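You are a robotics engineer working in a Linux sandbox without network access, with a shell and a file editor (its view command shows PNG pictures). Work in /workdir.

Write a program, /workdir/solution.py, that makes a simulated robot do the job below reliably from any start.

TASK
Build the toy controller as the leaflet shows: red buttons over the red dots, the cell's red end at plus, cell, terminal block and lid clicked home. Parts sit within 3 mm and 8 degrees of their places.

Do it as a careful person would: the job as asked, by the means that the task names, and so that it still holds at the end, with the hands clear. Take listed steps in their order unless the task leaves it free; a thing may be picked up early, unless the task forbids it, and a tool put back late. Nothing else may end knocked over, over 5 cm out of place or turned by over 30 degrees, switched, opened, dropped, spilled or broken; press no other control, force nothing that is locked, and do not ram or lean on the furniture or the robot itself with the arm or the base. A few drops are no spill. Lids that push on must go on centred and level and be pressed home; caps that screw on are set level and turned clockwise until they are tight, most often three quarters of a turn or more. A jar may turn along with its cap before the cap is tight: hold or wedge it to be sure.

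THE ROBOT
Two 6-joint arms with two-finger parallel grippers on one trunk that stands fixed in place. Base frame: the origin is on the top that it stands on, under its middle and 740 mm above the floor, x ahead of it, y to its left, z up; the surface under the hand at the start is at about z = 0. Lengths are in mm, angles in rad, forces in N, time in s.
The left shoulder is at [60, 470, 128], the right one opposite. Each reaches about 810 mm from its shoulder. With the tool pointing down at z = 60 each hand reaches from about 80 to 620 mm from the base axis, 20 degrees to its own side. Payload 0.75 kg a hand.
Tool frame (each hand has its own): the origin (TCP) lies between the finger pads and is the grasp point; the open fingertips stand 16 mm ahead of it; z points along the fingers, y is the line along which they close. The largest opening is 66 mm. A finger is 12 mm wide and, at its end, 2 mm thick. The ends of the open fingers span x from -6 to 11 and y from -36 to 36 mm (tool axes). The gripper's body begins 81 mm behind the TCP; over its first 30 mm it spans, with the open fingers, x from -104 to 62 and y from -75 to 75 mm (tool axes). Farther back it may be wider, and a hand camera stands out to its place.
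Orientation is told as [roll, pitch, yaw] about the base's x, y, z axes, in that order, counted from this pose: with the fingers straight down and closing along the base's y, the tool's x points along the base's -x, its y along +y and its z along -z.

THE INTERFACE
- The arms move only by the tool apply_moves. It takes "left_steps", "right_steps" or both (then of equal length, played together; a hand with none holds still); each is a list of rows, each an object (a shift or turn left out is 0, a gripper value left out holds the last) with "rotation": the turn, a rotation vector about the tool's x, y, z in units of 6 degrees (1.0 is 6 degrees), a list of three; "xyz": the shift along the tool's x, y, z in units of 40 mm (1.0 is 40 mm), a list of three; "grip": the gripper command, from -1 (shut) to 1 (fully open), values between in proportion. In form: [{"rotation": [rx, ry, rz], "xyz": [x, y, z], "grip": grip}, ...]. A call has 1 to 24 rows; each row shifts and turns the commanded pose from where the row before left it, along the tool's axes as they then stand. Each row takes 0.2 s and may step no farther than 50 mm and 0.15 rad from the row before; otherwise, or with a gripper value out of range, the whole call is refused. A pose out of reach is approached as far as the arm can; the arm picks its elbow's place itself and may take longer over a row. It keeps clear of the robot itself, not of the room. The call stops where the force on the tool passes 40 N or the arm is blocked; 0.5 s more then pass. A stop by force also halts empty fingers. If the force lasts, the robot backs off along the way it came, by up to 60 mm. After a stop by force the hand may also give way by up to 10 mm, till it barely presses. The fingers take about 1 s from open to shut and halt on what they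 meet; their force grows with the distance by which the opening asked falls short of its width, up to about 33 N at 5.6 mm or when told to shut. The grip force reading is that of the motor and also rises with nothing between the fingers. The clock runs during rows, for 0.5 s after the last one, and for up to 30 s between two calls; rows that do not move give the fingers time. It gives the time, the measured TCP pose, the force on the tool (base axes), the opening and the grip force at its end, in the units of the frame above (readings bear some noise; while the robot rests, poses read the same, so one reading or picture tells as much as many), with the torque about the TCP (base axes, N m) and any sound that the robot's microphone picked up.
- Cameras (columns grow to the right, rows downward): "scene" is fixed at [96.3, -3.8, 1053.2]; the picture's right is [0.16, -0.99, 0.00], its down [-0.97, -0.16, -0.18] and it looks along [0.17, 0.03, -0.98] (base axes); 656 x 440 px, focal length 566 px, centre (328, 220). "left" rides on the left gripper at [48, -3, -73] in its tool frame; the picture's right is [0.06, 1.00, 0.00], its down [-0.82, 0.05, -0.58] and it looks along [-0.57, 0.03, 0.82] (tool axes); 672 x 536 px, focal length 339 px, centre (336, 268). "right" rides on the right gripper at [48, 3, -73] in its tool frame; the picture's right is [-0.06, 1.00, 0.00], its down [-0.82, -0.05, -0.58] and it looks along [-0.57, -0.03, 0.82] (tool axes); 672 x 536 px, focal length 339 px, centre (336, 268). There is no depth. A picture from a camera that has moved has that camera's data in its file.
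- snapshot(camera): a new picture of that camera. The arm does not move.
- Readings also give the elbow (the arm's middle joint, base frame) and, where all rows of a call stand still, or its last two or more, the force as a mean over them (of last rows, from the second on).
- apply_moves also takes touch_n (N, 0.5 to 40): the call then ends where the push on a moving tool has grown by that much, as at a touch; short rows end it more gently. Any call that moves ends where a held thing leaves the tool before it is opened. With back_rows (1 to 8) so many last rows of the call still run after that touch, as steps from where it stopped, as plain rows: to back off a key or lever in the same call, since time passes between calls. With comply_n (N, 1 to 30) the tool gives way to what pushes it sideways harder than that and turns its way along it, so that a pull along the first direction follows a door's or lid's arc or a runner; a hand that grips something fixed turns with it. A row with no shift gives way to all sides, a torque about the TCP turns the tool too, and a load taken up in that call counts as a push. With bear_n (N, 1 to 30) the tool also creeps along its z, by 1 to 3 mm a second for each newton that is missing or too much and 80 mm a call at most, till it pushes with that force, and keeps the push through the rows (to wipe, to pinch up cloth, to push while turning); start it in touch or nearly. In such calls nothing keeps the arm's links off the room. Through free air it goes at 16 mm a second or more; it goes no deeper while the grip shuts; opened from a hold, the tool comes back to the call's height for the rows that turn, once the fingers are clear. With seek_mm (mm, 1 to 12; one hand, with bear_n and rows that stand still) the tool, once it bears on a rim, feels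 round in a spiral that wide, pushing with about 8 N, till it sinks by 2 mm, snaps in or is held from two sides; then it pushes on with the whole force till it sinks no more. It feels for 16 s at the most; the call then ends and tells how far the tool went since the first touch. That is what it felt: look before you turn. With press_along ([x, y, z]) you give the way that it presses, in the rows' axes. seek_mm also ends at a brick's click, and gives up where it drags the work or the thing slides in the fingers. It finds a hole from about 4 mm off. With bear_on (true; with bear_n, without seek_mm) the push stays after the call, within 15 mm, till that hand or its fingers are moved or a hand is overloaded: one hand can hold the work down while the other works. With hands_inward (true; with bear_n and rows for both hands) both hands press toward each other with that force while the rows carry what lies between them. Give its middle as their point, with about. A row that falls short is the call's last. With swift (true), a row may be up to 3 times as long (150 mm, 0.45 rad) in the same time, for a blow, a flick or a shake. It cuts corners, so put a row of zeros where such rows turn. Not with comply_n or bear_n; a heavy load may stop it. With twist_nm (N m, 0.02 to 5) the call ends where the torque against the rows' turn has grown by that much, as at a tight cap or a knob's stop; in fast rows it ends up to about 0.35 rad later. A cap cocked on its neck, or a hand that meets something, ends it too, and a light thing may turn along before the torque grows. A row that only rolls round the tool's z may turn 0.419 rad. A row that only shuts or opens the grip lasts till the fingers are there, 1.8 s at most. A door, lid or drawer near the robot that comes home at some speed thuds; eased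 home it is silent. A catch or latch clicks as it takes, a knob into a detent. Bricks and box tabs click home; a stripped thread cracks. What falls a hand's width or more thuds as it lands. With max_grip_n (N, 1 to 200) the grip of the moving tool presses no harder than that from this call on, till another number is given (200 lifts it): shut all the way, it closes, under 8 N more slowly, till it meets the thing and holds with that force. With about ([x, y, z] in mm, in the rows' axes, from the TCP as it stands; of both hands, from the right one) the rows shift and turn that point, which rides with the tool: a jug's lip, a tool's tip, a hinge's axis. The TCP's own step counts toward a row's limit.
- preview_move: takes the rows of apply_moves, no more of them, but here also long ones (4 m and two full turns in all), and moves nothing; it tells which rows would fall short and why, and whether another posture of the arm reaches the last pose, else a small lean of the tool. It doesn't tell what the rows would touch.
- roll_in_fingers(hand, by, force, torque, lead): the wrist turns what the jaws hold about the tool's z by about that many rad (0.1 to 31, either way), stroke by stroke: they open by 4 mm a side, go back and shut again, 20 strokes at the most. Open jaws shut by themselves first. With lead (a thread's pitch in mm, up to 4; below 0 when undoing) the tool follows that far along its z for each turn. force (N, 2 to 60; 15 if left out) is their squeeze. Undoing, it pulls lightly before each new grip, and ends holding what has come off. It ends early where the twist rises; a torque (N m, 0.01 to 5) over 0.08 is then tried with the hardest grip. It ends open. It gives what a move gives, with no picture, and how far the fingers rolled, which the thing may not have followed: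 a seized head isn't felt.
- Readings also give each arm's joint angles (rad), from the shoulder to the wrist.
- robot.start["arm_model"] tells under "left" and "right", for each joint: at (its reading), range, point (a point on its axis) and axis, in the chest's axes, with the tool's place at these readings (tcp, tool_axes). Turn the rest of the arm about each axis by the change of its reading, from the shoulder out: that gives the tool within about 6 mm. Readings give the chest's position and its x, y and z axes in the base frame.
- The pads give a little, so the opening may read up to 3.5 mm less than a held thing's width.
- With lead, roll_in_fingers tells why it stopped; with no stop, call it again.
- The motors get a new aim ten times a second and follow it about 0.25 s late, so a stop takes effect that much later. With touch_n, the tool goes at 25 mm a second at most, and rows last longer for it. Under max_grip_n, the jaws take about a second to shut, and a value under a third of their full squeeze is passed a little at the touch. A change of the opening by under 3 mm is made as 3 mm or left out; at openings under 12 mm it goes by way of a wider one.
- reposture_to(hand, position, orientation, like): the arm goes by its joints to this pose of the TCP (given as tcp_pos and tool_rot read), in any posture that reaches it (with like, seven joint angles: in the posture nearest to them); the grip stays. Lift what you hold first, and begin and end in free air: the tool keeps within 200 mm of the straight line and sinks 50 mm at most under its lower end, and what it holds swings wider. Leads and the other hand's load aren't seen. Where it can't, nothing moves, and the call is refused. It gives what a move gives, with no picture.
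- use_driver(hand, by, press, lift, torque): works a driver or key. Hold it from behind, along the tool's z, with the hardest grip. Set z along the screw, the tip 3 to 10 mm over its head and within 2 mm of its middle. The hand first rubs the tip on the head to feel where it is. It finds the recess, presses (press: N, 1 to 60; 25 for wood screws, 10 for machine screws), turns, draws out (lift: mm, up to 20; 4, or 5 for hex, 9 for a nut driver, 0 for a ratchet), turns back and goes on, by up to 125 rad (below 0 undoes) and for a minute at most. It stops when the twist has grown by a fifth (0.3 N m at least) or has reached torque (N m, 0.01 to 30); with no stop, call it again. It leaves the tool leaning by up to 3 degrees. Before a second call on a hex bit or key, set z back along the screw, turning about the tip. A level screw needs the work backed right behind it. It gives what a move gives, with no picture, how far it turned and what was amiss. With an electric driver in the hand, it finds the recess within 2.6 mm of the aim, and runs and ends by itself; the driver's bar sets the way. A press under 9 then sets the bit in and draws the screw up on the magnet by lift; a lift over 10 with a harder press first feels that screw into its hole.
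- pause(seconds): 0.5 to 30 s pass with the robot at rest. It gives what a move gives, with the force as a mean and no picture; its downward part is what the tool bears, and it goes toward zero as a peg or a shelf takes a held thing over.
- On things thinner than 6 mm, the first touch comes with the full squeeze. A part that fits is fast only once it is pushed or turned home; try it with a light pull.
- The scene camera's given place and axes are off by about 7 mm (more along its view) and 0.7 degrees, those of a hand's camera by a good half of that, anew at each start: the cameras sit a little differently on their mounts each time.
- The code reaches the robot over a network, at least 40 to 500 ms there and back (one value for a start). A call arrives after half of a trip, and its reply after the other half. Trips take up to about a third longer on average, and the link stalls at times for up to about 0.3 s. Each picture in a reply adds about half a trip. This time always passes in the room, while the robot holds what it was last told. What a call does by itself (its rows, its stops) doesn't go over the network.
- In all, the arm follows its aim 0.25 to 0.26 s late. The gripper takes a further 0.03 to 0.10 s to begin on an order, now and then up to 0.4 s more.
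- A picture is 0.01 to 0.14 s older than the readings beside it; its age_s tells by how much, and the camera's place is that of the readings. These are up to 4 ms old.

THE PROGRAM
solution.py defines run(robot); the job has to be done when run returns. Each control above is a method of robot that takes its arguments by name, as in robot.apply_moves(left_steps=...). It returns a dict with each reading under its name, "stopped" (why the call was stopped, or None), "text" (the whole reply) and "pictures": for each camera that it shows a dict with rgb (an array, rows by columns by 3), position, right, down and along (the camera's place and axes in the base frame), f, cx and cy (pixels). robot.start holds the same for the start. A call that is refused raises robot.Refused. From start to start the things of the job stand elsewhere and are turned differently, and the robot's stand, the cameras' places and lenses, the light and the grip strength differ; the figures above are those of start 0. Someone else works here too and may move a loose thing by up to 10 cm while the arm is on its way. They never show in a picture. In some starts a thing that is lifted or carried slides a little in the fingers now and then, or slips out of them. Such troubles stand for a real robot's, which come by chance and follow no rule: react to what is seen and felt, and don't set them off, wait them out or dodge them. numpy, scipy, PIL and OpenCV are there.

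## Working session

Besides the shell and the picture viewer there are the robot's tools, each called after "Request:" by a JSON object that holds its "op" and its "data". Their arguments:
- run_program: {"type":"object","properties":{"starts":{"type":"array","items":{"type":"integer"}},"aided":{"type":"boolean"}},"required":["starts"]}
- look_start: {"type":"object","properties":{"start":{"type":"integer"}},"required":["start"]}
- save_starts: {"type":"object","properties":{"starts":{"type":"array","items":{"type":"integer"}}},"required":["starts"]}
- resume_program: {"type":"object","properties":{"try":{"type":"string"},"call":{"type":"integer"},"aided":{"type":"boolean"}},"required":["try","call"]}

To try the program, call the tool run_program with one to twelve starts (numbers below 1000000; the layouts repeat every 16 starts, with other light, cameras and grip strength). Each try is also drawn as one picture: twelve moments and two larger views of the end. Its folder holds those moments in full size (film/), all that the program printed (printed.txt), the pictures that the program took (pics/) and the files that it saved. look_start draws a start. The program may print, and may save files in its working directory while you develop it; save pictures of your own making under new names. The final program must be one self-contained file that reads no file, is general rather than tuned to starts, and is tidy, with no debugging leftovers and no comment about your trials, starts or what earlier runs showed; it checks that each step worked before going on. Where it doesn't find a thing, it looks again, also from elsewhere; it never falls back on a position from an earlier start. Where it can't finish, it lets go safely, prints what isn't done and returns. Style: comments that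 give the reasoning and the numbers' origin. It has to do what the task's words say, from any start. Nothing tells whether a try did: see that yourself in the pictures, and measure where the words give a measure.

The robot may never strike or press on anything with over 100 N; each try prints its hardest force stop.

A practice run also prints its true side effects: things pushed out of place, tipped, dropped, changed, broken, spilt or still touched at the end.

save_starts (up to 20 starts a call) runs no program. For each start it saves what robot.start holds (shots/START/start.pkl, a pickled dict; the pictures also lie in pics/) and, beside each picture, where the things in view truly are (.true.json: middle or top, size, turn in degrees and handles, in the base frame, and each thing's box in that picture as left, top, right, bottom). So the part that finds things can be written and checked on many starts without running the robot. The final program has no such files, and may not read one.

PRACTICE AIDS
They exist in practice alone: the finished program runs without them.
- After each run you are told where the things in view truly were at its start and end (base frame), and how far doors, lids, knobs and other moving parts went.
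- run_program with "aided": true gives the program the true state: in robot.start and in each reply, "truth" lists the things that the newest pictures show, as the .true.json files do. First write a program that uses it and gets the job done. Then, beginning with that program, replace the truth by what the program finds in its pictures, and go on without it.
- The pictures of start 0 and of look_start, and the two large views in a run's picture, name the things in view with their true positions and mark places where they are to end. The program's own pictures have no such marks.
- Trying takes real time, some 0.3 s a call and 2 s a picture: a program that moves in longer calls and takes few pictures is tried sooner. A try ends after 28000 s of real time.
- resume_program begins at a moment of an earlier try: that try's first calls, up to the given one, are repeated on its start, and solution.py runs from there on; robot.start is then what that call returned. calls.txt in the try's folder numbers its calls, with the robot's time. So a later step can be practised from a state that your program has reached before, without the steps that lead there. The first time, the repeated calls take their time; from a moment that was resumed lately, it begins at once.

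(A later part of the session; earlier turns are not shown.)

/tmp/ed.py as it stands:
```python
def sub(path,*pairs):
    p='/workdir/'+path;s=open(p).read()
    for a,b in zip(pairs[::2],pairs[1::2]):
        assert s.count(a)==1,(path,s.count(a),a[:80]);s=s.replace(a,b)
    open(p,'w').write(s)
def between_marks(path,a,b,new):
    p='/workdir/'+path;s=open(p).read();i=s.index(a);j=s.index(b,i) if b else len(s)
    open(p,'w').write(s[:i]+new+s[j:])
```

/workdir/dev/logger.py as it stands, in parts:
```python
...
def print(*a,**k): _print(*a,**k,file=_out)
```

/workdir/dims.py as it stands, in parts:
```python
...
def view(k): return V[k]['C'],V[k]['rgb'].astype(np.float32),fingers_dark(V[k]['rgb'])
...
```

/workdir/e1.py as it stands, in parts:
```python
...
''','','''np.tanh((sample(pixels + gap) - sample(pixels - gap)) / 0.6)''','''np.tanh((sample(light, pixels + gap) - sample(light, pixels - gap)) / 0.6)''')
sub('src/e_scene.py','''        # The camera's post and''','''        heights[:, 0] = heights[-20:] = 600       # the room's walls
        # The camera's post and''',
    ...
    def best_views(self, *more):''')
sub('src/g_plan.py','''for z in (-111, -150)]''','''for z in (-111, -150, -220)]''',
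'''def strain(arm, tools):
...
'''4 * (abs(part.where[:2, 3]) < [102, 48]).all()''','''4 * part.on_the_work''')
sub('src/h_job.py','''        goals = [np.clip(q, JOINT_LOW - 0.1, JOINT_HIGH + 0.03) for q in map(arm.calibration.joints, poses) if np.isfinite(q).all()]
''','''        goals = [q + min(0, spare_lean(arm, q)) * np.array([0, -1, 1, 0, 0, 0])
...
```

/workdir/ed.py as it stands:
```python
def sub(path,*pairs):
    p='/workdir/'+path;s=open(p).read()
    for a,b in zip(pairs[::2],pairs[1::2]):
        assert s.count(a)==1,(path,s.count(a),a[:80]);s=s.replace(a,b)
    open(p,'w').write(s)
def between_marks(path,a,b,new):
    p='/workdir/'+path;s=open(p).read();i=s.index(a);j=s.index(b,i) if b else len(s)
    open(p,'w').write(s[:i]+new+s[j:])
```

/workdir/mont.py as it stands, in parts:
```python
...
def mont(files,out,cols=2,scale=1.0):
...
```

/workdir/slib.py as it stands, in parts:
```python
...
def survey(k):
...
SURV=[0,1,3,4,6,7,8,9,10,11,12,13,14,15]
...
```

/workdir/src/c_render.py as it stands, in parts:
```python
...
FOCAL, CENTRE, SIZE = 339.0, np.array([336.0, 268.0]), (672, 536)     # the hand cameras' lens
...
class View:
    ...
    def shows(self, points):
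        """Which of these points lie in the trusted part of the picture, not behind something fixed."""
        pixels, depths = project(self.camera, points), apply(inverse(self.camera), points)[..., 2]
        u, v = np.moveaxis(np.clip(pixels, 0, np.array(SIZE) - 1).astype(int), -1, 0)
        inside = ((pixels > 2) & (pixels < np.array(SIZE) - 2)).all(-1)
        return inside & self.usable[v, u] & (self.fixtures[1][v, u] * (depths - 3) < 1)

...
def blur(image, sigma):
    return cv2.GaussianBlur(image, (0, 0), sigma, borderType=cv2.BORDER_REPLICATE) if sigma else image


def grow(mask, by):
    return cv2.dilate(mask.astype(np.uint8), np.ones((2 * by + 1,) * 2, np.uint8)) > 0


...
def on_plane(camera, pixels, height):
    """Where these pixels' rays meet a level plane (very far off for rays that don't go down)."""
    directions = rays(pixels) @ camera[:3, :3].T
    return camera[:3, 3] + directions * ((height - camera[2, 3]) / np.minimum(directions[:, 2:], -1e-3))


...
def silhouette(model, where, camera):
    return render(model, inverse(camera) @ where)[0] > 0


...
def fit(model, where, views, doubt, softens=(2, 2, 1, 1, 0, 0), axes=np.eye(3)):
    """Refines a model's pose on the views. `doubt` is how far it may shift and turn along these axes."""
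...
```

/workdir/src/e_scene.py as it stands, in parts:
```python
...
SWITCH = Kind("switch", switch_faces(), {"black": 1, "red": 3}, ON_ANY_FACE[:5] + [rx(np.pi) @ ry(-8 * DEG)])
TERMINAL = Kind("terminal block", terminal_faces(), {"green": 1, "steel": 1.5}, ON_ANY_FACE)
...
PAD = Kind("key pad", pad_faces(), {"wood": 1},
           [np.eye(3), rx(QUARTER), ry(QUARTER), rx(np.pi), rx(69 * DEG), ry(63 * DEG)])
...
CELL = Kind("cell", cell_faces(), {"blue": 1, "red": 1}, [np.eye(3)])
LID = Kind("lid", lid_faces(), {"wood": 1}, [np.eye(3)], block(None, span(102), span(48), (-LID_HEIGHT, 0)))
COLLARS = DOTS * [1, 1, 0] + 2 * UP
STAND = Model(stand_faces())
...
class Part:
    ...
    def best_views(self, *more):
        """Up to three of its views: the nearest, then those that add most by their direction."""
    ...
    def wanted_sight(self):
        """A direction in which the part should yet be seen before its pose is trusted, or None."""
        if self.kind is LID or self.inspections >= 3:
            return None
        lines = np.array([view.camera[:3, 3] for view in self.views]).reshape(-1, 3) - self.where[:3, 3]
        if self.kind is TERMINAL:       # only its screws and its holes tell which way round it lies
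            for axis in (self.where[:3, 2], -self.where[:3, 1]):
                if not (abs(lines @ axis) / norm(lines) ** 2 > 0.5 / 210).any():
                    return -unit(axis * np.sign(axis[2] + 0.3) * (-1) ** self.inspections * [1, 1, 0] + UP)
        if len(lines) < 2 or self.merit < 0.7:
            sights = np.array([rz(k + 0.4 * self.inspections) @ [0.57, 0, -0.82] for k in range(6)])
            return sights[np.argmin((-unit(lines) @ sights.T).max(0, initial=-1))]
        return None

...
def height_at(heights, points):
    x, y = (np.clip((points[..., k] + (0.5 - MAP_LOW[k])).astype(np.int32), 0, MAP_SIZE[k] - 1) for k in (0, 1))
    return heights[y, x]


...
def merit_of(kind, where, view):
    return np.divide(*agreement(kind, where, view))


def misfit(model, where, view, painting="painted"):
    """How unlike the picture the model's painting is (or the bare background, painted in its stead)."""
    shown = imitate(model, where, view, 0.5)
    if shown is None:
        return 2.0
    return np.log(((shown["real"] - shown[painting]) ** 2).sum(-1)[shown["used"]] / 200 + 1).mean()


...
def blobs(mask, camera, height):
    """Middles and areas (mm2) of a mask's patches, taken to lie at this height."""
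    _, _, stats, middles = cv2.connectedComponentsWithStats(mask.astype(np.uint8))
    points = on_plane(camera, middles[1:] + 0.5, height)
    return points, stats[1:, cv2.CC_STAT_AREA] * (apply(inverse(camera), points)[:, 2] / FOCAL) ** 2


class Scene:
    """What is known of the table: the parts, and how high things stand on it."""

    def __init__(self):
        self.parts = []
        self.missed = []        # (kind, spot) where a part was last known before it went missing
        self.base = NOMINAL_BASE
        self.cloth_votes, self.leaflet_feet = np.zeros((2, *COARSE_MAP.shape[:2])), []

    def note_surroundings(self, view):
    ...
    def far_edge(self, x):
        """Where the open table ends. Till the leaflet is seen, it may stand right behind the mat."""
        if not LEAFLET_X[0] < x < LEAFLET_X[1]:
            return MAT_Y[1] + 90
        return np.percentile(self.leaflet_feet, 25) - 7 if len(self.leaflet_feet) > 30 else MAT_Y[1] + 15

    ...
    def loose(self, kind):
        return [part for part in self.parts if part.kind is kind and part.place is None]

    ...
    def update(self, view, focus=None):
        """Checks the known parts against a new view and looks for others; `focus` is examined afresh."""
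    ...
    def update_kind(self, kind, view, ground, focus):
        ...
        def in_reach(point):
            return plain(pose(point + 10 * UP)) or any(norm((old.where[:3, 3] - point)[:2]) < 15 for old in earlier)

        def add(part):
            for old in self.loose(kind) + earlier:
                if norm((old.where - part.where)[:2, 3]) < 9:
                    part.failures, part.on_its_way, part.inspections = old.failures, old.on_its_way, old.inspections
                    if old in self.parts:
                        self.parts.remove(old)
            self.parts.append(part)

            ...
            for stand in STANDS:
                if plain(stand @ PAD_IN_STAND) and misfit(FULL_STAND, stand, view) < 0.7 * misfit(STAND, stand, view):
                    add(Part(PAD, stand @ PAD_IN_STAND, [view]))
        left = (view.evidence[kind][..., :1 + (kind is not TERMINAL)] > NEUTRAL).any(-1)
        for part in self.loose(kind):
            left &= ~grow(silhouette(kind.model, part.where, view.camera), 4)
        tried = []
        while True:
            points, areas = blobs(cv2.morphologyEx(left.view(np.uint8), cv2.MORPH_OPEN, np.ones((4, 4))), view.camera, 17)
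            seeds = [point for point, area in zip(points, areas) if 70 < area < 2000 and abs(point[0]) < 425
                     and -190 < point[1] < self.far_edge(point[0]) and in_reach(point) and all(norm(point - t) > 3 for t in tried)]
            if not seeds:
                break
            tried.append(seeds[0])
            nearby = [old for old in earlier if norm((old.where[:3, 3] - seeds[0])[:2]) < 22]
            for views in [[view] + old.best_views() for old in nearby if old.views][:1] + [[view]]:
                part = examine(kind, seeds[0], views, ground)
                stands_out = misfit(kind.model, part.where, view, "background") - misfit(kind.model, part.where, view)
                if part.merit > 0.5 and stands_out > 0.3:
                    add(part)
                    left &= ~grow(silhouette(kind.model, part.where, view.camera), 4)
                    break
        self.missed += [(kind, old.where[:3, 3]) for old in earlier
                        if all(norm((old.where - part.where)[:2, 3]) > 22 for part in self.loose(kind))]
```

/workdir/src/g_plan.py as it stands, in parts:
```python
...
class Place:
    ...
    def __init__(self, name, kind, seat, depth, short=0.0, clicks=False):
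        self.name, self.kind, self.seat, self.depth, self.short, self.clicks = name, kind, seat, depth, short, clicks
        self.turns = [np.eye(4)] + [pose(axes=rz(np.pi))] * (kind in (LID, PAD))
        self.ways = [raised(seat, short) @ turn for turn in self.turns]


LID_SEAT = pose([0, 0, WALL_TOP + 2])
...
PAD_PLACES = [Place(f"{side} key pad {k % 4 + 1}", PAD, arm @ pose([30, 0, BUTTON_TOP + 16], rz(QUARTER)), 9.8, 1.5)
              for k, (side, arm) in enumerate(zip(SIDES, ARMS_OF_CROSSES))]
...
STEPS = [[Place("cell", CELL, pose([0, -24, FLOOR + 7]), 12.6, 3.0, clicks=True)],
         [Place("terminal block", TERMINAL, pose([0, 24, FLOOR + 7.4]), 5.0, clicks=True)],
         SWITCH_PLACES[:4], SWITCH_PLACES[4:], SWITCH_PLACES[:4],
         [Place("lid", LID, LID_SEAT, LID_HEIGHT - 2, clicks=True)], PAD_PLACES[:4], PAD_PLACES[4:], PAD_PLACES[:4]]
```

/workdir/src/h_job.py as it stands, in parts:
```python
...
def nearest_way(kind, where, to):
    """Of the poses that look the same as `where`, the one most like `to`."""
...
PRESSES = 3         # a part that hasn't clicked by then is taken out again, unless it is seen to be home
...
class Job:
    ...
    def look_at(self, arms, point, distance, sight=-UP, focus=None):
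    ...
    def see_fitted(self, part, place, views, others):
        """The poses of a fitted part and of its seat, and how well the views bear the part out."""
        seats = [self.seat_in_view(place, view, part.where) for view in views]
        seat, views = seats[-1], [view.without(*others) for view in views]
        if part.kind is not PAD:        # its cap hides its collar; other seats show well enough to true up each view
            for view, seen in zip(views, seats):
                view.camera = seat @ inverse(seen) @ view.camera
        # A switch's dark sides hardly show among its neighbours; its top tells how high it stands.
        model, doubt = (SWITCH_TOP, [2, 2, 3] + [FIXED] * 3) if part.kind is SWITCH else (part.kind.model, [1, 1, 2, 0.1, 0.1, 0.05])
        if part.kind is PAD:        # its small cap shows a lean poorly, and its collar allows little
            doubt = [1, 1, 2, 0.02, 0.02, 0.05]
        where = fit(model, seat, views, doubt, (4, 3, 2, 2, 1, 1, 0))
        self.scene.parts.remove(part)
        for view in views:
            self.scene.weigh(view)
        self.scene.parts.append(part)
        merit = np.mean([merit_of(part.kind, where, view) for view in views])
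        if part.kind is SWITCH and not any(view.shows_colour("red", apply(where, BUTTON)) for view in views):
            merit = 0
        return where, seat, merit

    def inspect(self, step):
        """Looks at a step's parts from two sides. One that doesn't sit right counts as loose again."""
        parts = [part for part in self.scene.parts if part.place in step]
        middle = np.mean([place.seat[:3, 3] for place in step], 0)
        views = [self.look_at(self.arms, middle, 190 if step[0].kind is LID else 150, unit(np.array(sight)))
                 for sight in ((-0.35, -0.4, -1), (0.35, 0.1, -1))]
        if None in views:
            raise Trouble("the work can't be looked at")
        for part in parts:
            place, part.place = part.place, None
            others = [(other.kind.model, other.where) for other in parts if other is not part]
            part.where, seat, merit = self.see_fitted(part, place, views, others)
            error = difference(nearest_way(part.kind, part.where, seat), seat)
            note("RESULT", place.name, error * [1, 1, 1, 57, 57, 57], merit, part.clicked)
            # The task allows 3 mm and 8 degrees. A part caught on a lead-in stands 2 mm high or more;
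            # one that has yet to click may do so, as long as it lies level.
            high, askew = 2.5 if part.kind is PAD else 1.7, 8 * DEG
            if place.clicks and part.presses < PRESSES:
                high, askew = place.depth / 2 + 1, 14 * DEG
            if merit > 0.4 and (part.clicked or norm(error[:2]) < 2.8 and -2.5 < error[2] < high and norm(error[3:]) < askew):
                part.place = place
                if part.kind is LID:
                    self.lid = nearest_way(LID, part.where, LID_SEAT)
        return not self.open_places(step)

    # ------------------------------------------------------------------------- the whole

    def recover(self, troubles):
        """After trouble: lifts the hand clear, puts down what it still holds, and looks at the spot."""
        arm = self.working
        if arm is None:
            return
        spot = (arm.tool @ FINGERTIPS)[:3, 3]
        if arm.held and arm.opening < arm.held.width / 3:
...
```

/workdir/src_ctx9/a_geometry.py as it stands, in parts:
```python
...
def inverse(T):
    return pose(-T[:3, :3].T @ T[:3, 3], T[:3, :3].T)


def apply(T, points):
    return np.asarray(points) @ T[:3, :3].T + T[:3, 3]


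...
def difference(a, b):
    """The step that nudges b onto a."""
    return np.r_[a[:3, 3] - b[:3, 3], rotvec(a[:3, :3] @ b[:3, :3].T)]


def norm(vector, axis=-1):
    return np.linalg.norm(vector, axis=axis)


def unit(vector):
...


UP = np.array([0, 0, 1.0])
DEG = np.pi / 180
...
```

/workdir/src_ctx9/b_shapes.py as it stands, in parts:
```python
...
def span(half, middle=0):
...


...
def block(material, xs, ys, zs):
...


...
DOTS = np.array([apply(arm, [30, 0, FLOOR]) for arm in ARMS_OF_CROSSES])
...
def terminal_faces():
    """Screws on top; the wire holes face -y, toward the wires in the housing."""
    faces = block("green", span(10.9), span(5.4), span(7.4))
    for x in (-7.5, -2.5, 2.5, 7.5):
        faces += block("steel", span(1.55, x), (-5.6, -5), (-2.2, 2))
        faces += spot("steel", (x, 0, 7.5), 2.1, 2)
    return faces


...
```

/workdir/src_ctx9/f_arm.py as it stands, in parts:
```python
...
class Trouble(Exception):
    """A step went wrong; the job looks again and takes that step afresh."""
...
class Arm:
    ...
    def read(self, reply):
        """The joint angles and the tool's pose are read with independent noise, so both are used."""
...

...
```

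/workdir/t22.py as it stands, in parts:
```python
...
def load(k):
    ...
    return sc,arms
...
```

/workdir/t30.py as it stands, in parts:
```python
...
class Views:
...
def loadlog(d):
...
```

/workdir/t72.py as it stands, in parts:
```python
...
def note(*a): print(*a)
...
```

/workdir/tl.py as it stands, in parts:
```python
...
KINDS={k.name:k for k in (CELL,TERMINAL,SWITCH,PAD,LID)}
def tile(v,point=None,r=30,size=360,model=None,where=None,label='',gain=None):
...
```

View /tmp/m.png

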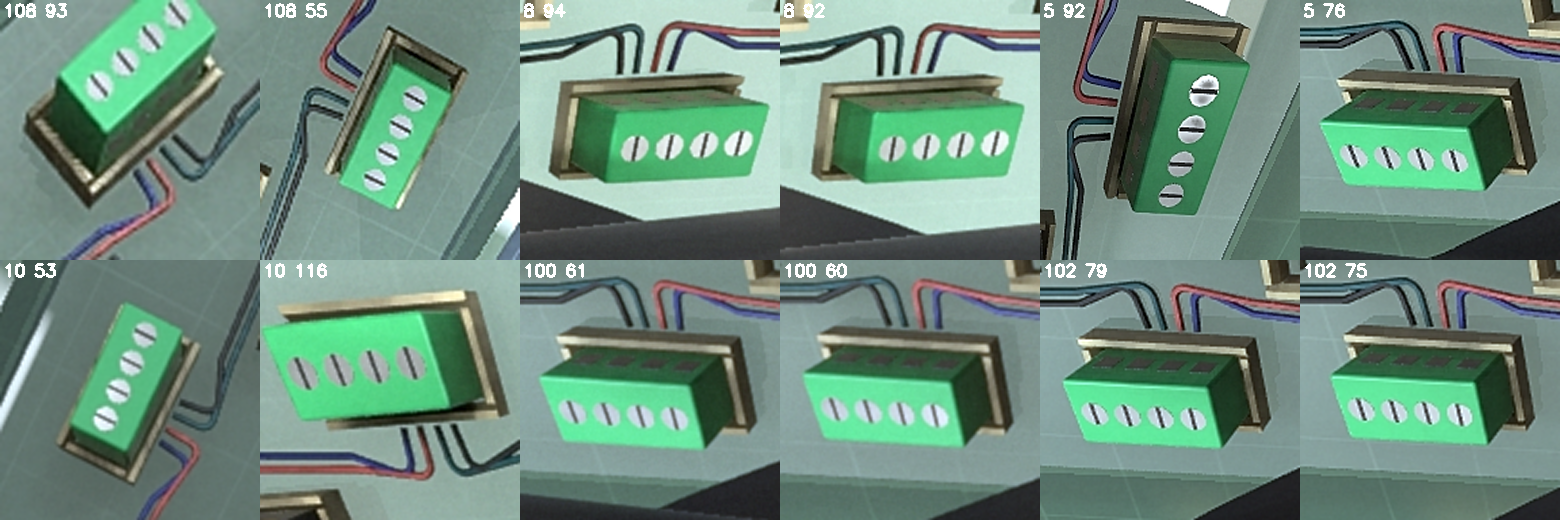

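```bash
cd /workdir && cat > e2.py <<'E'
exec(open('ed.py').read())
sub('src/b_shapes.py','''    """Screws on top; the wire holes face -y, toward the wires in the housing."""''','''    """Screws on top, wire holes on both long sides."""''',
'''block("steel", span(1.55, x), (-5.6, -5), (-2.2, 2))''','''block("steel", span(1.55, x), span(5.6), (-2.2, 2))''')
sub('src/e_scene.py','''        if self.kind is TERMINAL:       # only its screws and its holes tell which way round it lies
            for axis in (self.where[:3, 2], -self.where[:3, 1]):
                if not (abs(lines @ axis) / norm(lines) ** 2 > 0.5 / 210).any():
                    return -unit(axis * np.sign(axis[2] + 0.3) * (-1) ** self.inspections * [1, 1, 0] + UP)
''','''        top = self.where[:3, 2]
        # Only its screws tell which way up the terminal block lies, so its top or foot must be seen from near by.
        if self.kind is TERMINAL and not (abs(lines @ top) / norm(lines) ** 2 > 0.5 / 210).any():
            return -unit(top * np.sign(top[2] + 0.3) * (-1) ** self.inspections * [1, 1, 0] + UP)
''',
'''COLLARS = DOTS''','''REVERSIBLE = (TERMINAL, PAD, LID)        # these are the same when turned end for end
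COLLARS = DOTS''',
'''class Scene:
''','''def seeds_in(mask, camera, ground):
    """Where parts may lie: just over the ground behind the thickest point of each patch of the mask.

    A patch's middle would not do, since a dark part runs together with the shadow along the mat's edge.
    """
    mask = cv2.morphologyEx(mask.view(np.uint8), cv2.MORPH_OPEN, np.ones((4, 4)))
    count, labels, stats, _ = cv2.connectedComponentsWithStats(mask)
    thickness = blur(mask.astype(np.float32), 5 * FOCAL / max(camera[2, 3], 100))
    seeds = []
    for k in np.nonzero(stats[1:, cv2.CC_STAT_AREA] > 40)[0] + 1:
        pixel = np.unravel_index(np.argmax(thickness * (labels == k)), mask.shape)[::-1]
        line = on_plane(camera, [pixel], np.arange(60, 4, -1.0)[:, None])
        point = line[np.argmax(line[:, 2] <= height_at(ground, line) + 7)]
        if 70 < stats[k, cv2.CC_STAT_AREA] * (apply(inverse(camera), point)[2] / FOCAL) ** 2 < 3000:
            seeds.append(point)
    return seeds


class Scene:
''',
'''            points, areas = blobs(cv2.morphologyEx(left.view(np.uint8), cv2.MORPH_OPEN, np.ones((4, 4))), view.camera, 17)
            seeds = [point for point, area in zip(points, areas) if 70 < area < 2000 and abs(point[0]) < 425
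                     and -190 < point[1] < self.far_edge(point[0]) and in_reach(point) and all(norm(point - t) > 3 for t in tried)]
''','''            seeds = [old.where[:3, 3] for old in earlier if len(old.views) > 1]
            seeds += [point for point in seeds_in(left, view.camera, ground)
                      if abs(point[0]) < 425 and -190 < point[1] < self.far_edge(point[0]) and in_reach(point)]
            seeds = [point for point in seeds if all(norm(point - other) > 3 for other in tried)]
''',
'''                if part.merit > 0.5 and stands_out > 0.3:
''','''                if min(part.merit, merit_of(kind, part.where, view)) > 0.5 and stands_out > 0.3:
''')
sub('src/g_plan.py','(kind in (LID, PAD))','(kind in REVERSIBLE)')
sub('src/h_job.py','(kind in (LID, PAD))','(kind in REVERSIBLE)',
'''        where = fit(model, seat, views, doubt, (4, 3, 2, 2, 1, 1, 0))
''','''        # A fit on blurred pictures reaches farther, but glare may draw it off; so a sharp one is tried as well.
        fits = [fit(model, seat, views, doubt, softens) for softens in ((1, 1, 0, 0), (4, 3, 2, 2, 1, 1, 0))]
        where = min(fits, key=lambda where: sum(misfit(model, where, view) for view in views))
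''')
between_marks('src/h_job.py','''    def inspect(self, step):''','''    # ------------------------------------------------------------------------- the whole''','''    def sits_right(self, part, views, neighbours):
        place, part.place = part.place, None
        part.where, seat, merit = self.see_fitted(part, place, views, [(other.kind.model, other.where) for other in neighbours])
        part.place, error = place, difference(nearest_way(part.kind, part.where, seat), seat)
        note("RESULT", place.name, error * [1, 1, 1, 57, 57, 57], merit, part.clicked)
        # The task allows 3 mm and 8 degrees. A part caught on a lead-in stands 2 mm high or more;
        # one that has yet to click may do so, as long as it lies level.
        high, askew = 2.5 if part.kind is PAD else 1.7, 8 * DEG
        if place.clicks and part.presses < PRESSES:
            high, askew = place.depth / 2 + 1, 14 * DEG
        return merit > 0.4 and (part.clicked or norm(error[:2]) < 2.8 and -2.5 < error[2] < high and norm(error[3:]) < askew)

    def inspect(self, step):
        """Looks at a step's parts from two sides. One that doesn't sit right, nor from two more, counts as loose again."""
        parts = doubted = [part for part in self.scene.parts if part.place in step]
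        for sights in ((-0.35, -0.4, -1), (0.35, 0.1, -1)), ((-0.4, 0.15, -1), (0.3, -0.45, -1)):
            if doubted:
                middle = np.mean([part.place.seat[:3, 3] for part in doubted], 0)
                views = [self.look_at(self.arms, middle, 190 if step[0].kind is LID else 150, unit(np.array(sight)))
                         for sight in sights]
                if None in views:
                    raise Trouble("the work can't be looked at")
                doubted = [part for part in doubted
                           if not self.sits_right(part, views, [other for other in parts if other is not part])]
        for part in parts:
            if part in doubted:
                part.place = None
            elif part.kind is LID:
                self.lid = nearest_way(LID, part.where, LID_SEAT)
        return not doubted

''')
E
python3 e2.py; cat t20.py; cat slib.py
```

```text
exec(open('slib.py').read())
def sheet(parts,size=150):
    ims=[]
    for p in parts:
        v=min(p.views,key=lambda v:norm((v.camera-p.where)[:3,3]));c=project(v.camera,p.where[:3,3]);r=int(1.5*p.kind.radius*FOCAL/apply(inverse(v.camera),p.where[:3,3])[2])
        win=(max(0,int(c[0])-r),max(0,int(c[1])-r),min(672,int(c[0])+r),min(536,int(c[1])+r));s=4
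        im=outline(zoom(v.rgb,win,s,1.7 if p.kind is SWITCH else 1.1),p.kind.model,inverse(v.camera)@p.where,s,win)
        im=cv2.resize(im,(size,size),interpolation=cv2.INTER_AREA);cv2.putText(im,'%.2f %.2f %d'%(p.merit,getattr(p,'unlike',0),len(p.views)),(2,10),0,.36,(0,255,255));ims.append(im)
    return ims
def detect(k):
    V=survey(k);sc=Scene();t0=time.process_time()
    for v in V:
        if v.good and v.tag[0]=='survey': sc.update(v)
    t1=time.process_time()
    for v in V:
        if v.good and v.tag[0]=='close':
            near=[p for p in sc.parts if norm((p.where[:3,3]-v.tag[2])[:2])<20]
            sc.update(v,near[0] if near else None)
    print(k,[len(sc.loose(K)) for K in(CELL,TERMINAL,SWITCH,LID,PAD)],'%.0f+%.0fs'%(t1-t0,time.process_time()-t1),[(p.kind.name[:3],int(np.arccos(min(1,p.where[2,2]))/DEG),p.where[:3,3].round().astype(int).tolist()) for p in sc.parts if p.where[2,2]<.99],flush=True)
    return sc
if __name__=='__main__':
    ks=[int(a) for a in sys.argv[2:]];ims=[]
    for k in ks:
        sc=detect(k);P=sorted([p for p in sc.parts if p.kind is not LID],key=lambda p:p.kind.name);row=sheet(P,100)[:19];ims+=row+[np.zeros((100,100,3),np.uint8)]*(19-len(row))
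        H=sc.heights();cv2.imwrite('v/h%d.png'%k,cv2.applyColorMap(np.clip(np.sqrt(H[::-1]/270)*255,0,255).astype(np.uint8),cv2.COLORMAP_TURBO)[60:700]);0
        pickle.dump((sc.cloth_votes,sc.leaflet_feet),open('v/surr%d.pkl'%k,'wb'));pickle.dump([(p.kind.name,p.where) for p in sc.parts],open('v/scene%d.pkl'%k,'wb'))
    mont(ims,sys.argv[1],19)
exec(open('/workdir/lib0.py').read())
def survey(k):
    d=('runs/006_start%d' if k in(6,14) else 'runs/007_start%d')%k
    L=pickle.load(open('/workdir/'+d+'/log.pkl','rb'));out=[];truth=[]
    for i,(n,kw,r) in enumerate(L):
        if n=='view':
            snap=L[i-1][2];rgb=np.asarray(snap['pictures'][kw['side']]['rgb'],np.float32)*kw['gains']
            fingers=render(Model(finger_faces(kw['opening'],85)),inverse(kw['eye']))[0]>0
            v=View(kw['camera'],rgb,~grow(fingers,4));v.tag=kw['tag'];v.side=kw['side'];v.good=kw['good'];v.truth=snap.get('truth',[]);v.base=kw['base'];v.eye=kw['eye'];v.q=kw['q'];out.append(v)
    for v in out:
        v.base=[u for u in out if u.side==v.side][-1].base
    return out
SURV=[0,1,3,4,6,7,8,9,10,11,12,13,14,15]
def show(v,g=1.3): return np.clip(v.rgb*g,0,255).astype(np.uint8)[...,::-1].copy()
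```

```bash
cd /workdir && export OMP_NUM_THREADS=1 OPENBLAS_NUM_THREADS=1; python3 - <<'E'
exec(open('ed.py').read())
sub('src/e_scene.py',' for old in earlier if len(old.views) > 1]',' for old in earlier]')
E
mkdir -p v/old && cp v/scene*.pkl v/old/; (python3 t20.py /tmp/a.png 0 1 3 4 6 7 8 > /tmp/a.txt 2>&1 &) ; python3 t20.py /tmp/b.png 9 10 11 12 13 14 15 | cut -c1-260; sleep 20; cut -c1-260 /tmp/a.txt; cat > t77.py <<'E'
exec(open('slib.py').read())
K={k.name:k for k in(CELL,TERMINAL,SWITCH,LID,PAD)}
for k in SURV:
    A,B=[pickle.load(open(d%k,'rb')) for d in('v/old/scene%d.pkl','v/scene%d.pkl')];out=[]
    for n,w in B:
        c=[difference(nearest_way(K[n],w,u),u) for m,u in A if m==n];d=min(c,key=lambda d:norm(d[:3]))
        if norm(d[:3])>1.2 or norm(d[3:])>.08: out.append((n,w[:3,3].round().tolist(),round(norm(d[:3]),1),round(norm(d[3:])*57)))
    print(k,len(A),len(B),out)
E
python3 t77.py
```

```text
9 [1, 1, 8, 1, 8] 16+9s [('ter', 89, [-220, 123, 17])]
10 [1, 1, 8, 1, 8] 16+2s [('ter', 89, [-171, 102, 17])]
11 [1, 1, 8, 1, 8] 14+10s [('ter', 89, [-205, 135, 16]), ('key', 179, [378, 84, 4])]
12 [1, 1, 8, 1, 8] 22+25s [('key', 179, [385, 100, 4]), ('ter', 89, [-196, 190, 17]), ('swi', 32, [-207, -90, 14]), ('key', 62, [166, 10, 23])]
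13 [1, 1, 8, 1, 8] 18+14s [('ter', 90, [-136, 70, 17]), ('key', 179, [379, 66, 4]), ('swi', 171, [-324, 2, 23])]
14 [1, 1, 7, 1, 8] 32+28s [('swi', 89, [-110, 244, 14]), ('ter', 90, [-235, 135, 17]), ('swi', 26, [-240, -93, 13]), ('key', 179, [184, 19, 15]), ('key', 89, [271, 38, 17])]
15 [1, 1, 8, 1, 8] 12+6s [('ter', 90, [-180, 57, 16])]
0 [1, 1, 8, 1, 8] 31+8s [('ter', 90, [-157, -18, 17]), ('swi', 90, [-360, 30, 5])]
1 [1, 1, 7, 1, 8] 41+11s [('swi', 90, [-147, 238, 5]), ('ter', 90, [-101, 73, 17])]
3 [1, 1, 8, 1, 8] 17+3s [('ter', 89, [-189, 149, 17])]
4 [1, 1, 8, 1, 8] 16+5s [('swi', 90, [-157, -103, 5]), ('swi', 90, [-320, -104, 5]), ('ter', 90, [-174, 204, 16])]
6 [1, 1, 8, 1, 8] 22+23s [('ter', 90, [-175, 139, 17]), ('swi', 33, [-265, -90, 14]), ('key', 89, [354, -25, 6]), ('key', 89, [359, 83, 7]), ('key', 89, [369, 106, 6])]
7 [1, 1, 8, 1, 8] 15+6s [('ter', 89, [-164, 213, 17]), ('key', 89, [366, -33, 7]), ('key', 179, [251, 134, 15])]
8 [1, 1, 8, 1, 8] 26+15s [('ter', 90, [-173, 84, 17]), ('swi', 90, [-359, 20, 5])]
0 19 19 [('key pad', [207.0, 7.0, 27.0], np.float64(1.9), 5), ('lid', [-68.0, 132.0, 19.0], np.float64(2.0), 0)]
1 21 18 [('switch', [-351.0, 20.0, 19.0], np.float64(12.5), 3)]
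3 19 19 [('terminal block', [-189.0, 149.0, 17.0], np.float64(0.4), 178), ('lid', [-1.0, 147.0, 18.0], np.float64(1.2), 0)]
4 20 19 []
6 20 19 []
7 19 19 [('cell', [-214.0, 178.0, 18.0], np.float64(1.2), 1), ('key pad', [251.0, 134.0, 15.0], np.float64(1.8), 2)]
8 19 19 [('cell', [-195.0, 197.0, 18.0], np.float64(1.3), 1)]
9 19 19 [('lid', [-0.0, 145.0, 19.0], np.float64(2.0), 1)]
10 19 19 [('terminal block', [-171.0, 102.0, 17.0], np.float64(0.3), 179), ('switch', [-356.0, -109.0, 8.0], np.float64(1.2), 9)]
11 21 19 [('switch', [-193.0, 90.0, 19.0], np.float64(1.3), 1)]
12 19 19 [('terminal block', [-196.0, 190.0, 17.0], np.float64(0.2), 179)]
13 19 19 [('terminal block', [-136.0, 70.0, 17.0], np.float64(0.4), 178), ('switch', [-324.0, 2.0, 23.0], np.float64(6.4), 99)]
14 19 18 []
15 19 19 []
```

```bash
cd /workdir && export OMP_NUM_THREADS=1 OPENBLAS_NUM_THREADS=1; cat > t78.py <<'E'
exec(open('slib.py').read())
for k in (1,14,13):
    A,B=[pickle.load(open(d%k,'rb')) for d in('v/old/scene%d.pkl','v/scene%d.pkl')]
    for X in A,B: print(k,sorted([(*w[:3,3].round().astype(int).tolist(),int(np.arccos(min(1,w[2,2]))/DEG)) for n,w in X if n=='switch']))
    V=survey(k);T={}
    for v in V:
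        for t in v.truth:
            if 'switch' in t['name']: T[tuple(apply(V[-1].base,t['centre']).round(-1))]=(apply(V[-1].base,t['centre']).round().astype(int).tolist(),t['tilt'])
    print('  truth',sorted(T.values()))
E
python3 t78.py; python3 - <<'E'
import cv2,numpy as np
a=cv2.imread('/tmp/a.png');b=cv2.imread('/tmp/b.png');cv2.imwrite('/tmp/m.png',np.vstack([a,b]))
E
```

```text
1 [(-355, 25, 8, 0), (-346, 8, 24, 88), (-298, 145, 19, 0), (-284, -4, 19, 0), (-247, -119, 8, 0), (-182, 37, 19, 0), (-152, -75, 19, 0), (-147, 238, 5, 89), (-133, 38, 19, 0)]
1 [(-351, 20, 19, 0), (-298, 145, 19, 0), (-284, -4, 19, 0), (-182, 37, 19, 0), (-152, -75, 19, 0), (-147, 238, 5, 90), (-133, 38, 19, 0)]
  truth [([-352, 24, 9], 0), ([-294, 143, 19], 0), ([-281, -6, 20], 0), ([-245, -121, 10], 0), ([-179, 34, 20], 0), ([-150, -78, 20], 0), ([-143, 236, 3], 90), ([-130, 35, 19], 0)]
14 [(-308, -9, 19, 0), (-290, 25, 19, 0), (-276, 200, 19, 0), (-273, 65, 19, 0), (-240, -93, 13, 27), (-189, 232, 5, 89), (-160, -73, 19, 0), (-110, 244, 14, 89)]
14 [(-308, -9, 19, 0), (-290, 25, 19, 0), (-276, 200, 19, 0), (-273, 65, 19, 0), (-240, -93, 13, 26), (-160, -73, 19, 0), (-110, 244, 14, 89)]
  truth [([-307, -4, 23], 0), ([-288, 30, 23], 0), ([-273, 205, 24], 0), ([-271, 70, 24], 0), ([-239, -89, 17], 27), ([-185, 238, 9], 90), ([-159, -69, 23], 0), ([-107, 249, 18], 90)]
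13 [(-334, -44, 19, 0), (-326, -4, 25, 88), (-262, 217, 19, 0), (-182, 199, 19, 0), (-181, -52, 19, 0), (-179, 6, 19, 0), (-162, -101, 8, 0), (-155, 130, 19, 0)]
13 [(-334, -44, 19, 0), (-324, 2, 23, 171), (-262, 217, 19, 0), (-182, 199, 19, 0), (-181, -52, 19, 0), (-179, 6, 19, 0), (-162, -101, 8, 0), (-155, 130, 19, 0)]
  truth [([-331, -36, 22], 0), ([-315, 15, 22], 0), ([-255, 224, 21], 0), ([-178, -46, 22], 0), ([-175, 12, 21], 0), ([-175, 205, 21], 0), ([-160, -96, 11], 0), ([-149, 135, 21], 0)]
```

View /tmp/m.png

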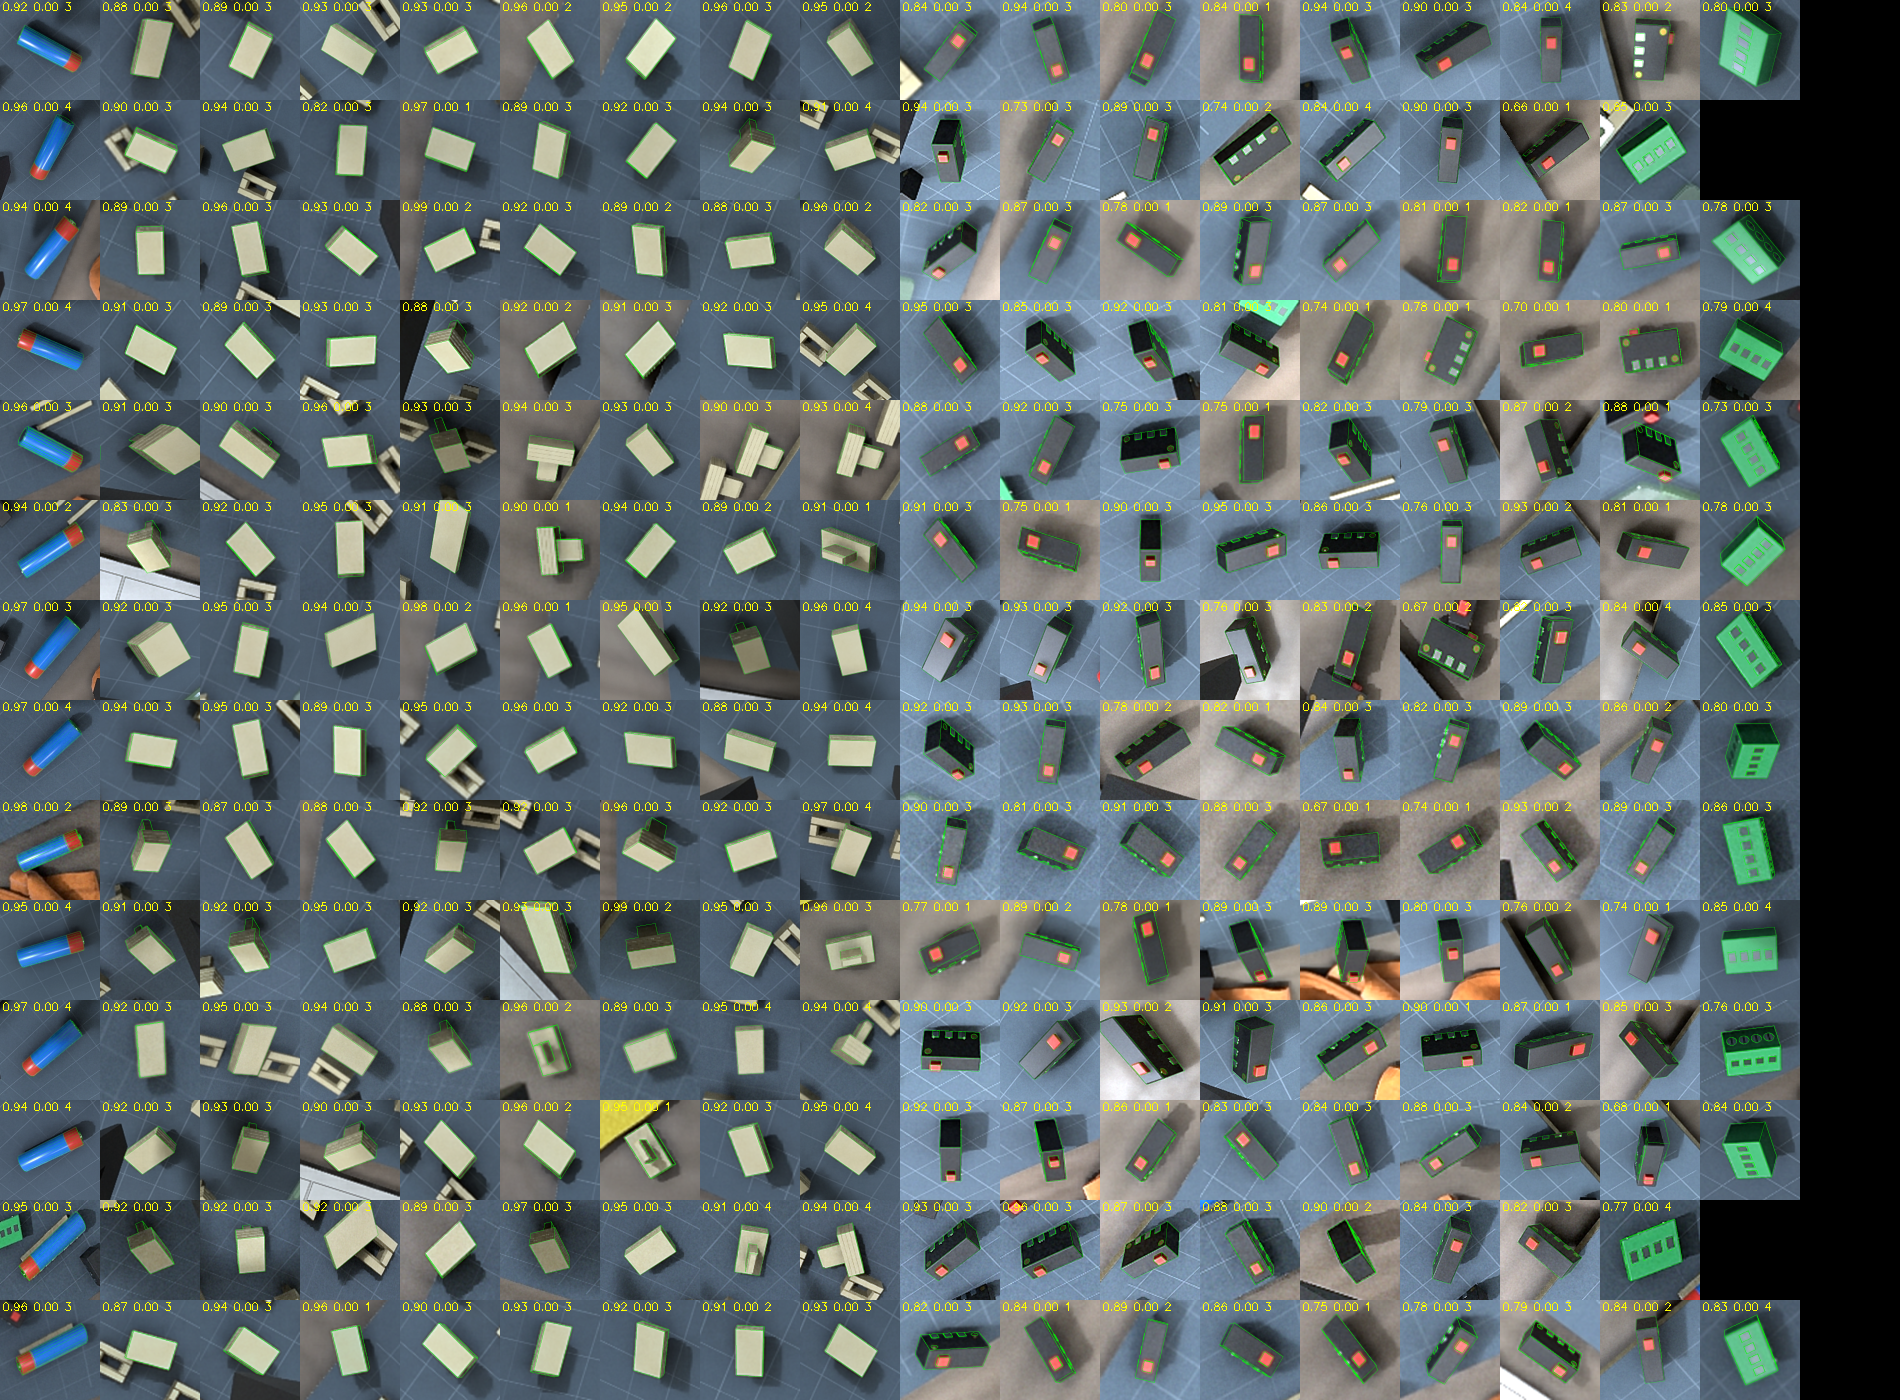

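```bash
cd /workdir && export OMP_NUM_THREADS=1 OPENBLAS_NUM_THREADS=1; cat > t79.py <<'E'
exec(open('slib.py').read())
k=int(sys.argv[1]);P=np.array(eval(sys.argv[2]),float);V=survey(k);sc=Scene();ims=[]
_ex=examine
def examine(kind,seed,views,ground):
    p=_ex(kind,seed,views,ground)
    if norm((seed-P)[:2])<40: print('     seed',seed.round(),len(views),'->',p.where[:3,3].round(),int(np.arccos(min(1,p.where[2,2]))/DEG),'merit %.2f new %.2f out %.2f'%(p.merit,merit_of(kind,p.where,views[0]),misfit(kind.model,p.where,views[0],'background')-misfit(kind.model,p.where,views[0])))
    return p
_uk=Scene.update_kind
Scene.update_kind=lambda s,kind,*a:_uk(s,kind,*a) if kind is SWITCH else None
exec(open('tl.py').read().split('\n',1)[1])
for i,v in enumerate(V):
    if not v.good: continue
    near=[p for p in sc.parts if v.tag[0]=='close' and norm((p.where[:3,3]-v.tag[2])[:2])<20]
    if v.tag[0] not in('survey','close'): continue
    sc.update(v,near[0] if near else None)
    if v.shows(P[None]+[0,0,5])[0]:
        print(i,v.tag[0],'d %.0f'%norm(v.camera[:3,3]-P),[(p.where[:3,3].round().tolist(),len(p.views)) for p in sc.parts if norm((p.where[:3,3]-P)[:2])<30])
        v.held=None;ims.append(tile(v,P,60,220,label=i));u=copy.copy(v);e=v.evidence[SWITCH];u.rgb=np.dstack([e[...,1],e[...,0],e[...,0]]).astype(np.float32);ims.append(tile(u,P,60,220,label=i))
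mont(ims[:16],sys.argv[3],8)
E
python3 t79.py 1 "(-247,-119,8)" /tmp/a.png > /tmp/a.txt & python3 t79.py 14 "(-189,232,5)" /tmp/b.png; wait; cat /tmp/a.txt;  python3 - <<'E'
import cv2,numpy as np
a=cv2.imread('/tmp/a.png');b=cv2.imread('/tmp/b.png');cv2.imwrite('/tmp/m.png',np.vstack([a,b]))
E
```

```text
1 survey d 348 []
3 survey d 426 []
4 survey d 342 []
     seed [-192.  232.    7.] 1 -> [-190.  227.   16.] 89 merit 0.59 new 0.59 out 1.18
6 survey d 276 [([-190.0, 227.0, 16.0], 1)]
     seed [-190.  227.   16.] 2 -> [-189.  232.    5.] 90 merit 0.72 new 0.77 out 1.36
7 survey d 300 [([-189.0, 232.0, 5.0], 2)]
     seed [-189.  232.    5.] 3 -> [-189.  232.    5.] 89 merit 0.56 new 0.27 out 1.01
     seed [-189.  232.    5.] 1 -> [-192.  233.    5.] 89 merit 0.20 new 0.20 out 1.10
     seed [-196.  219.   18.] 3 -> [-189.  232.    5.] 89 merit 0.56 new 0.27 out 1.01
     seed [-196.  219.   18.] 1 -> [-188.  230.   12.] 171 merit 0.20 new 0.20 out 1.38
8 survey d 290 []
9 close d 352 []
11 survey d 446 []
12 survey d 476 []
16 survey d 478 []
19 survey d 394 []
2 survey d 265 []
4 survey d 311 []
```

View /tmp/m.png

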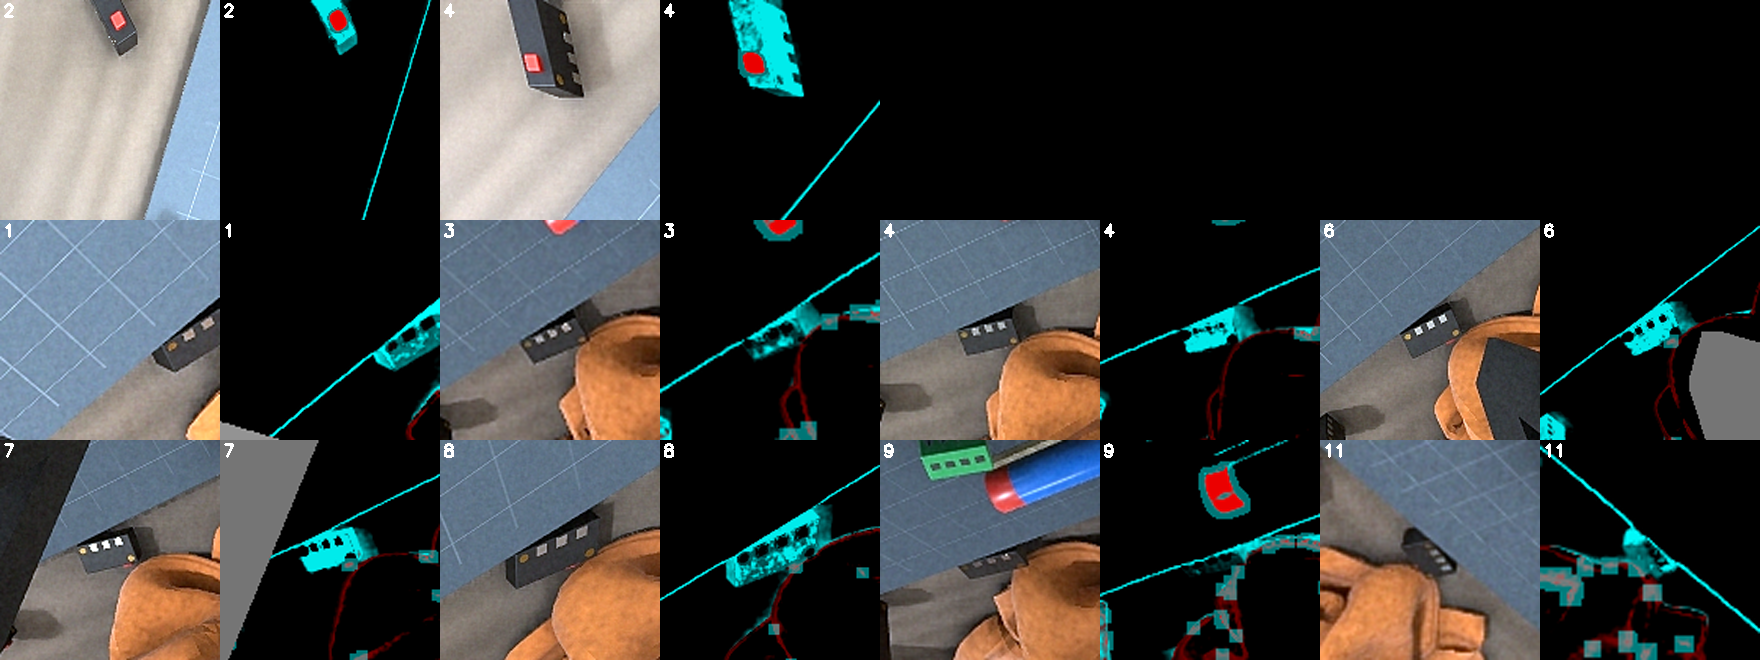

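```bash
cd /workdir && export OMP_NUM_THREADS=1 OPENBLAS_NUM_THREADS=1; python3 - <<'E'
exec(open('ed.py').read())
between_marks('src/e_scene.py','''            for views in [[view] + old.best_views()''','''        self.missed += [(kind, old''','''            found = []
            for views in [[view] + old.best_views() for old in nearby if old.views][:1] + [[view]]:
                part = examine(kind, seeds[0], views, ground)
                now = merit_of(kind, part.where, view)
                stands_out = misfit(kind.model, part.where, view, "background") - misfit(kind.model, part.where, view)
                if part.merit > 0.5 and stands_out > 0.3:
                    found.append((now + 0.2 * (len(views) > 1), part))
                    if now > 0.6:       # or else it may have been moved since the older views
                        break
            if found:
                add(max(found, key=lambda entry: entry[0])[1])
                left &= ~grow(silhouette(kind.model, self.parts[-1].where, view.camera), 4)
''')
E
cat > t80.py <<'E'
# replay looks of a run through scene.update with focus on the part nearest to a point
exec(open('tl.py').read())
run,P,kind=sys.argv[1],np.array(eval(sys.argv[2]),float),KINDS[sys.argv[3]];L,V=loadlog(run);sc=Scene()
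if kind is PAD:
    for st in STEPS[:6]:
        for p in st: q=Part(p.kind,p.seat);q.place=p;sc.parts.append(q)
    for k in eval(sys.argv[5]): q=Part(PAD,PAD_PLACES[k].seat);q.place=PAD_PLACES[k];sc.parts.append(q)
_uk=Scene.update_kind
Scene.update_kind=lambda s,k,*a:_uk(s,k,*a) if k is kind else None
for i in eval(sys.argv[4]):
    near=[p for p in sc.loose(kind) if norm((p.where[:3,3]-P)[:2])<25];t=time.process_time()
    sc.update(V[i],near[0] if near else None)
    print(i,'%.1fs'%(time.process_time()-t),[(p.where[:3,3].round(1).tolist(),int(np.arccos(min(1,p.where[2,2]))/DEG),len(p.views),round(float(p.merit),2)) for p in sc.loose(kind) if norm((p.where[:3,3]-P)[:2])<30])
E
python3 t80.py 022_start8 "(-359,20,5)" switch "[101,109,110,120,121,122,123,124,125,126,127,128,129,130]" > /tmp/a.txt & python3 t80.py 022_start2 "(-58,30,48)" "key pad" "[160,168,169,177,178]" "[0,2,3]";  python3 t79.py 14 "(-189,232,5)" /tmp/b.png | tail -8; wait; cat /tmp/a.txt
```

```text
160 0.5s [([-62.8, 29.7, 58.2], 0, 1, 0.84)]
168 3.0s [([-58.6, 29.7, 53.7], 29, 2, 0.86)]
169 3.3s [([-59.3, 30.2, 50.1], 1, 3, 0.93)]
177 4.2s [([-59.0, 30.0, 49.3], 168, 4, 0.93)]
178 3.5s [([-59.1, 30.0, 49.8], 13, 4, 0.93)]
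     seed [-189.  232.    5.] 3 -> [-189.  232.    5.] 89 merit 0.56 new 0.27 out 1.01
     seed [-189.  232.    5.] 1 -> [-192.  233.    5.] 89 merit 0.20 new 0.20 out 1.10
8 survey d 290 [([-189.0, 232.0, 5.0], 3)]
9 close d 352 [([-189.0, 232.0, 5.0], 3)]
11 survey d 446 [([-189.0, 232.0, 5.0], 3)]
12 survey d 476 [([-189.0, 232.0, 5.0], 3)]
16 survey d 478 [([-189.0, 232.0, 5.0], 3)]
19 survey d 394 [([-189.0, 232.0, 5.0], 3)]
101 1.8s [([-359.0, 20.1, 5.1], 89, 1, 0.81), ([-378.6, 8.9, 7.9], 0, 1, 0.84)]
109 5.8s [([-359.1, 20.2, 5.1], 89, 2, 0.82)]
110 2.2s [([-359.0, 20.1, 5.1], 89, 3, 0.81)]
120 1.4s [([-359.0, 20.1, 5.1], 89, 4, 0.79)]
121 3.1s [([-359.0, 20.1, 5.1], 89, 4, 0.81)]
122 2.5s [([-359.0, 20.1, 5.1], 89, 4, 0.78)]
123 3.0s [([-359.0, 20.1, 5.1], 89, 4, 0.81)]
124 3.6s [([-359.0, 20.1, 5.1], 89, 4, 0.81)]
125 2.8s [([-359.0, 20.1, 5.1], 89, 4, 0.81)]
126 3.1s [([-359.0, 20.1, 5.1], 89, 4, 0.81)]
127 2.7s [([-359.0, 20.1, 5.1], 89, 4, 0.81)]
128 3.3s [([-359.0, 20.1, 5.0], 89, 4, 0.81)]
129 2.7s [([-359.1, 20.0, 5.1], 89, 4, 0.81)]
130 2.8s [([-359.0, 20.1, 5.1], 89, 4, 0.83)]
```

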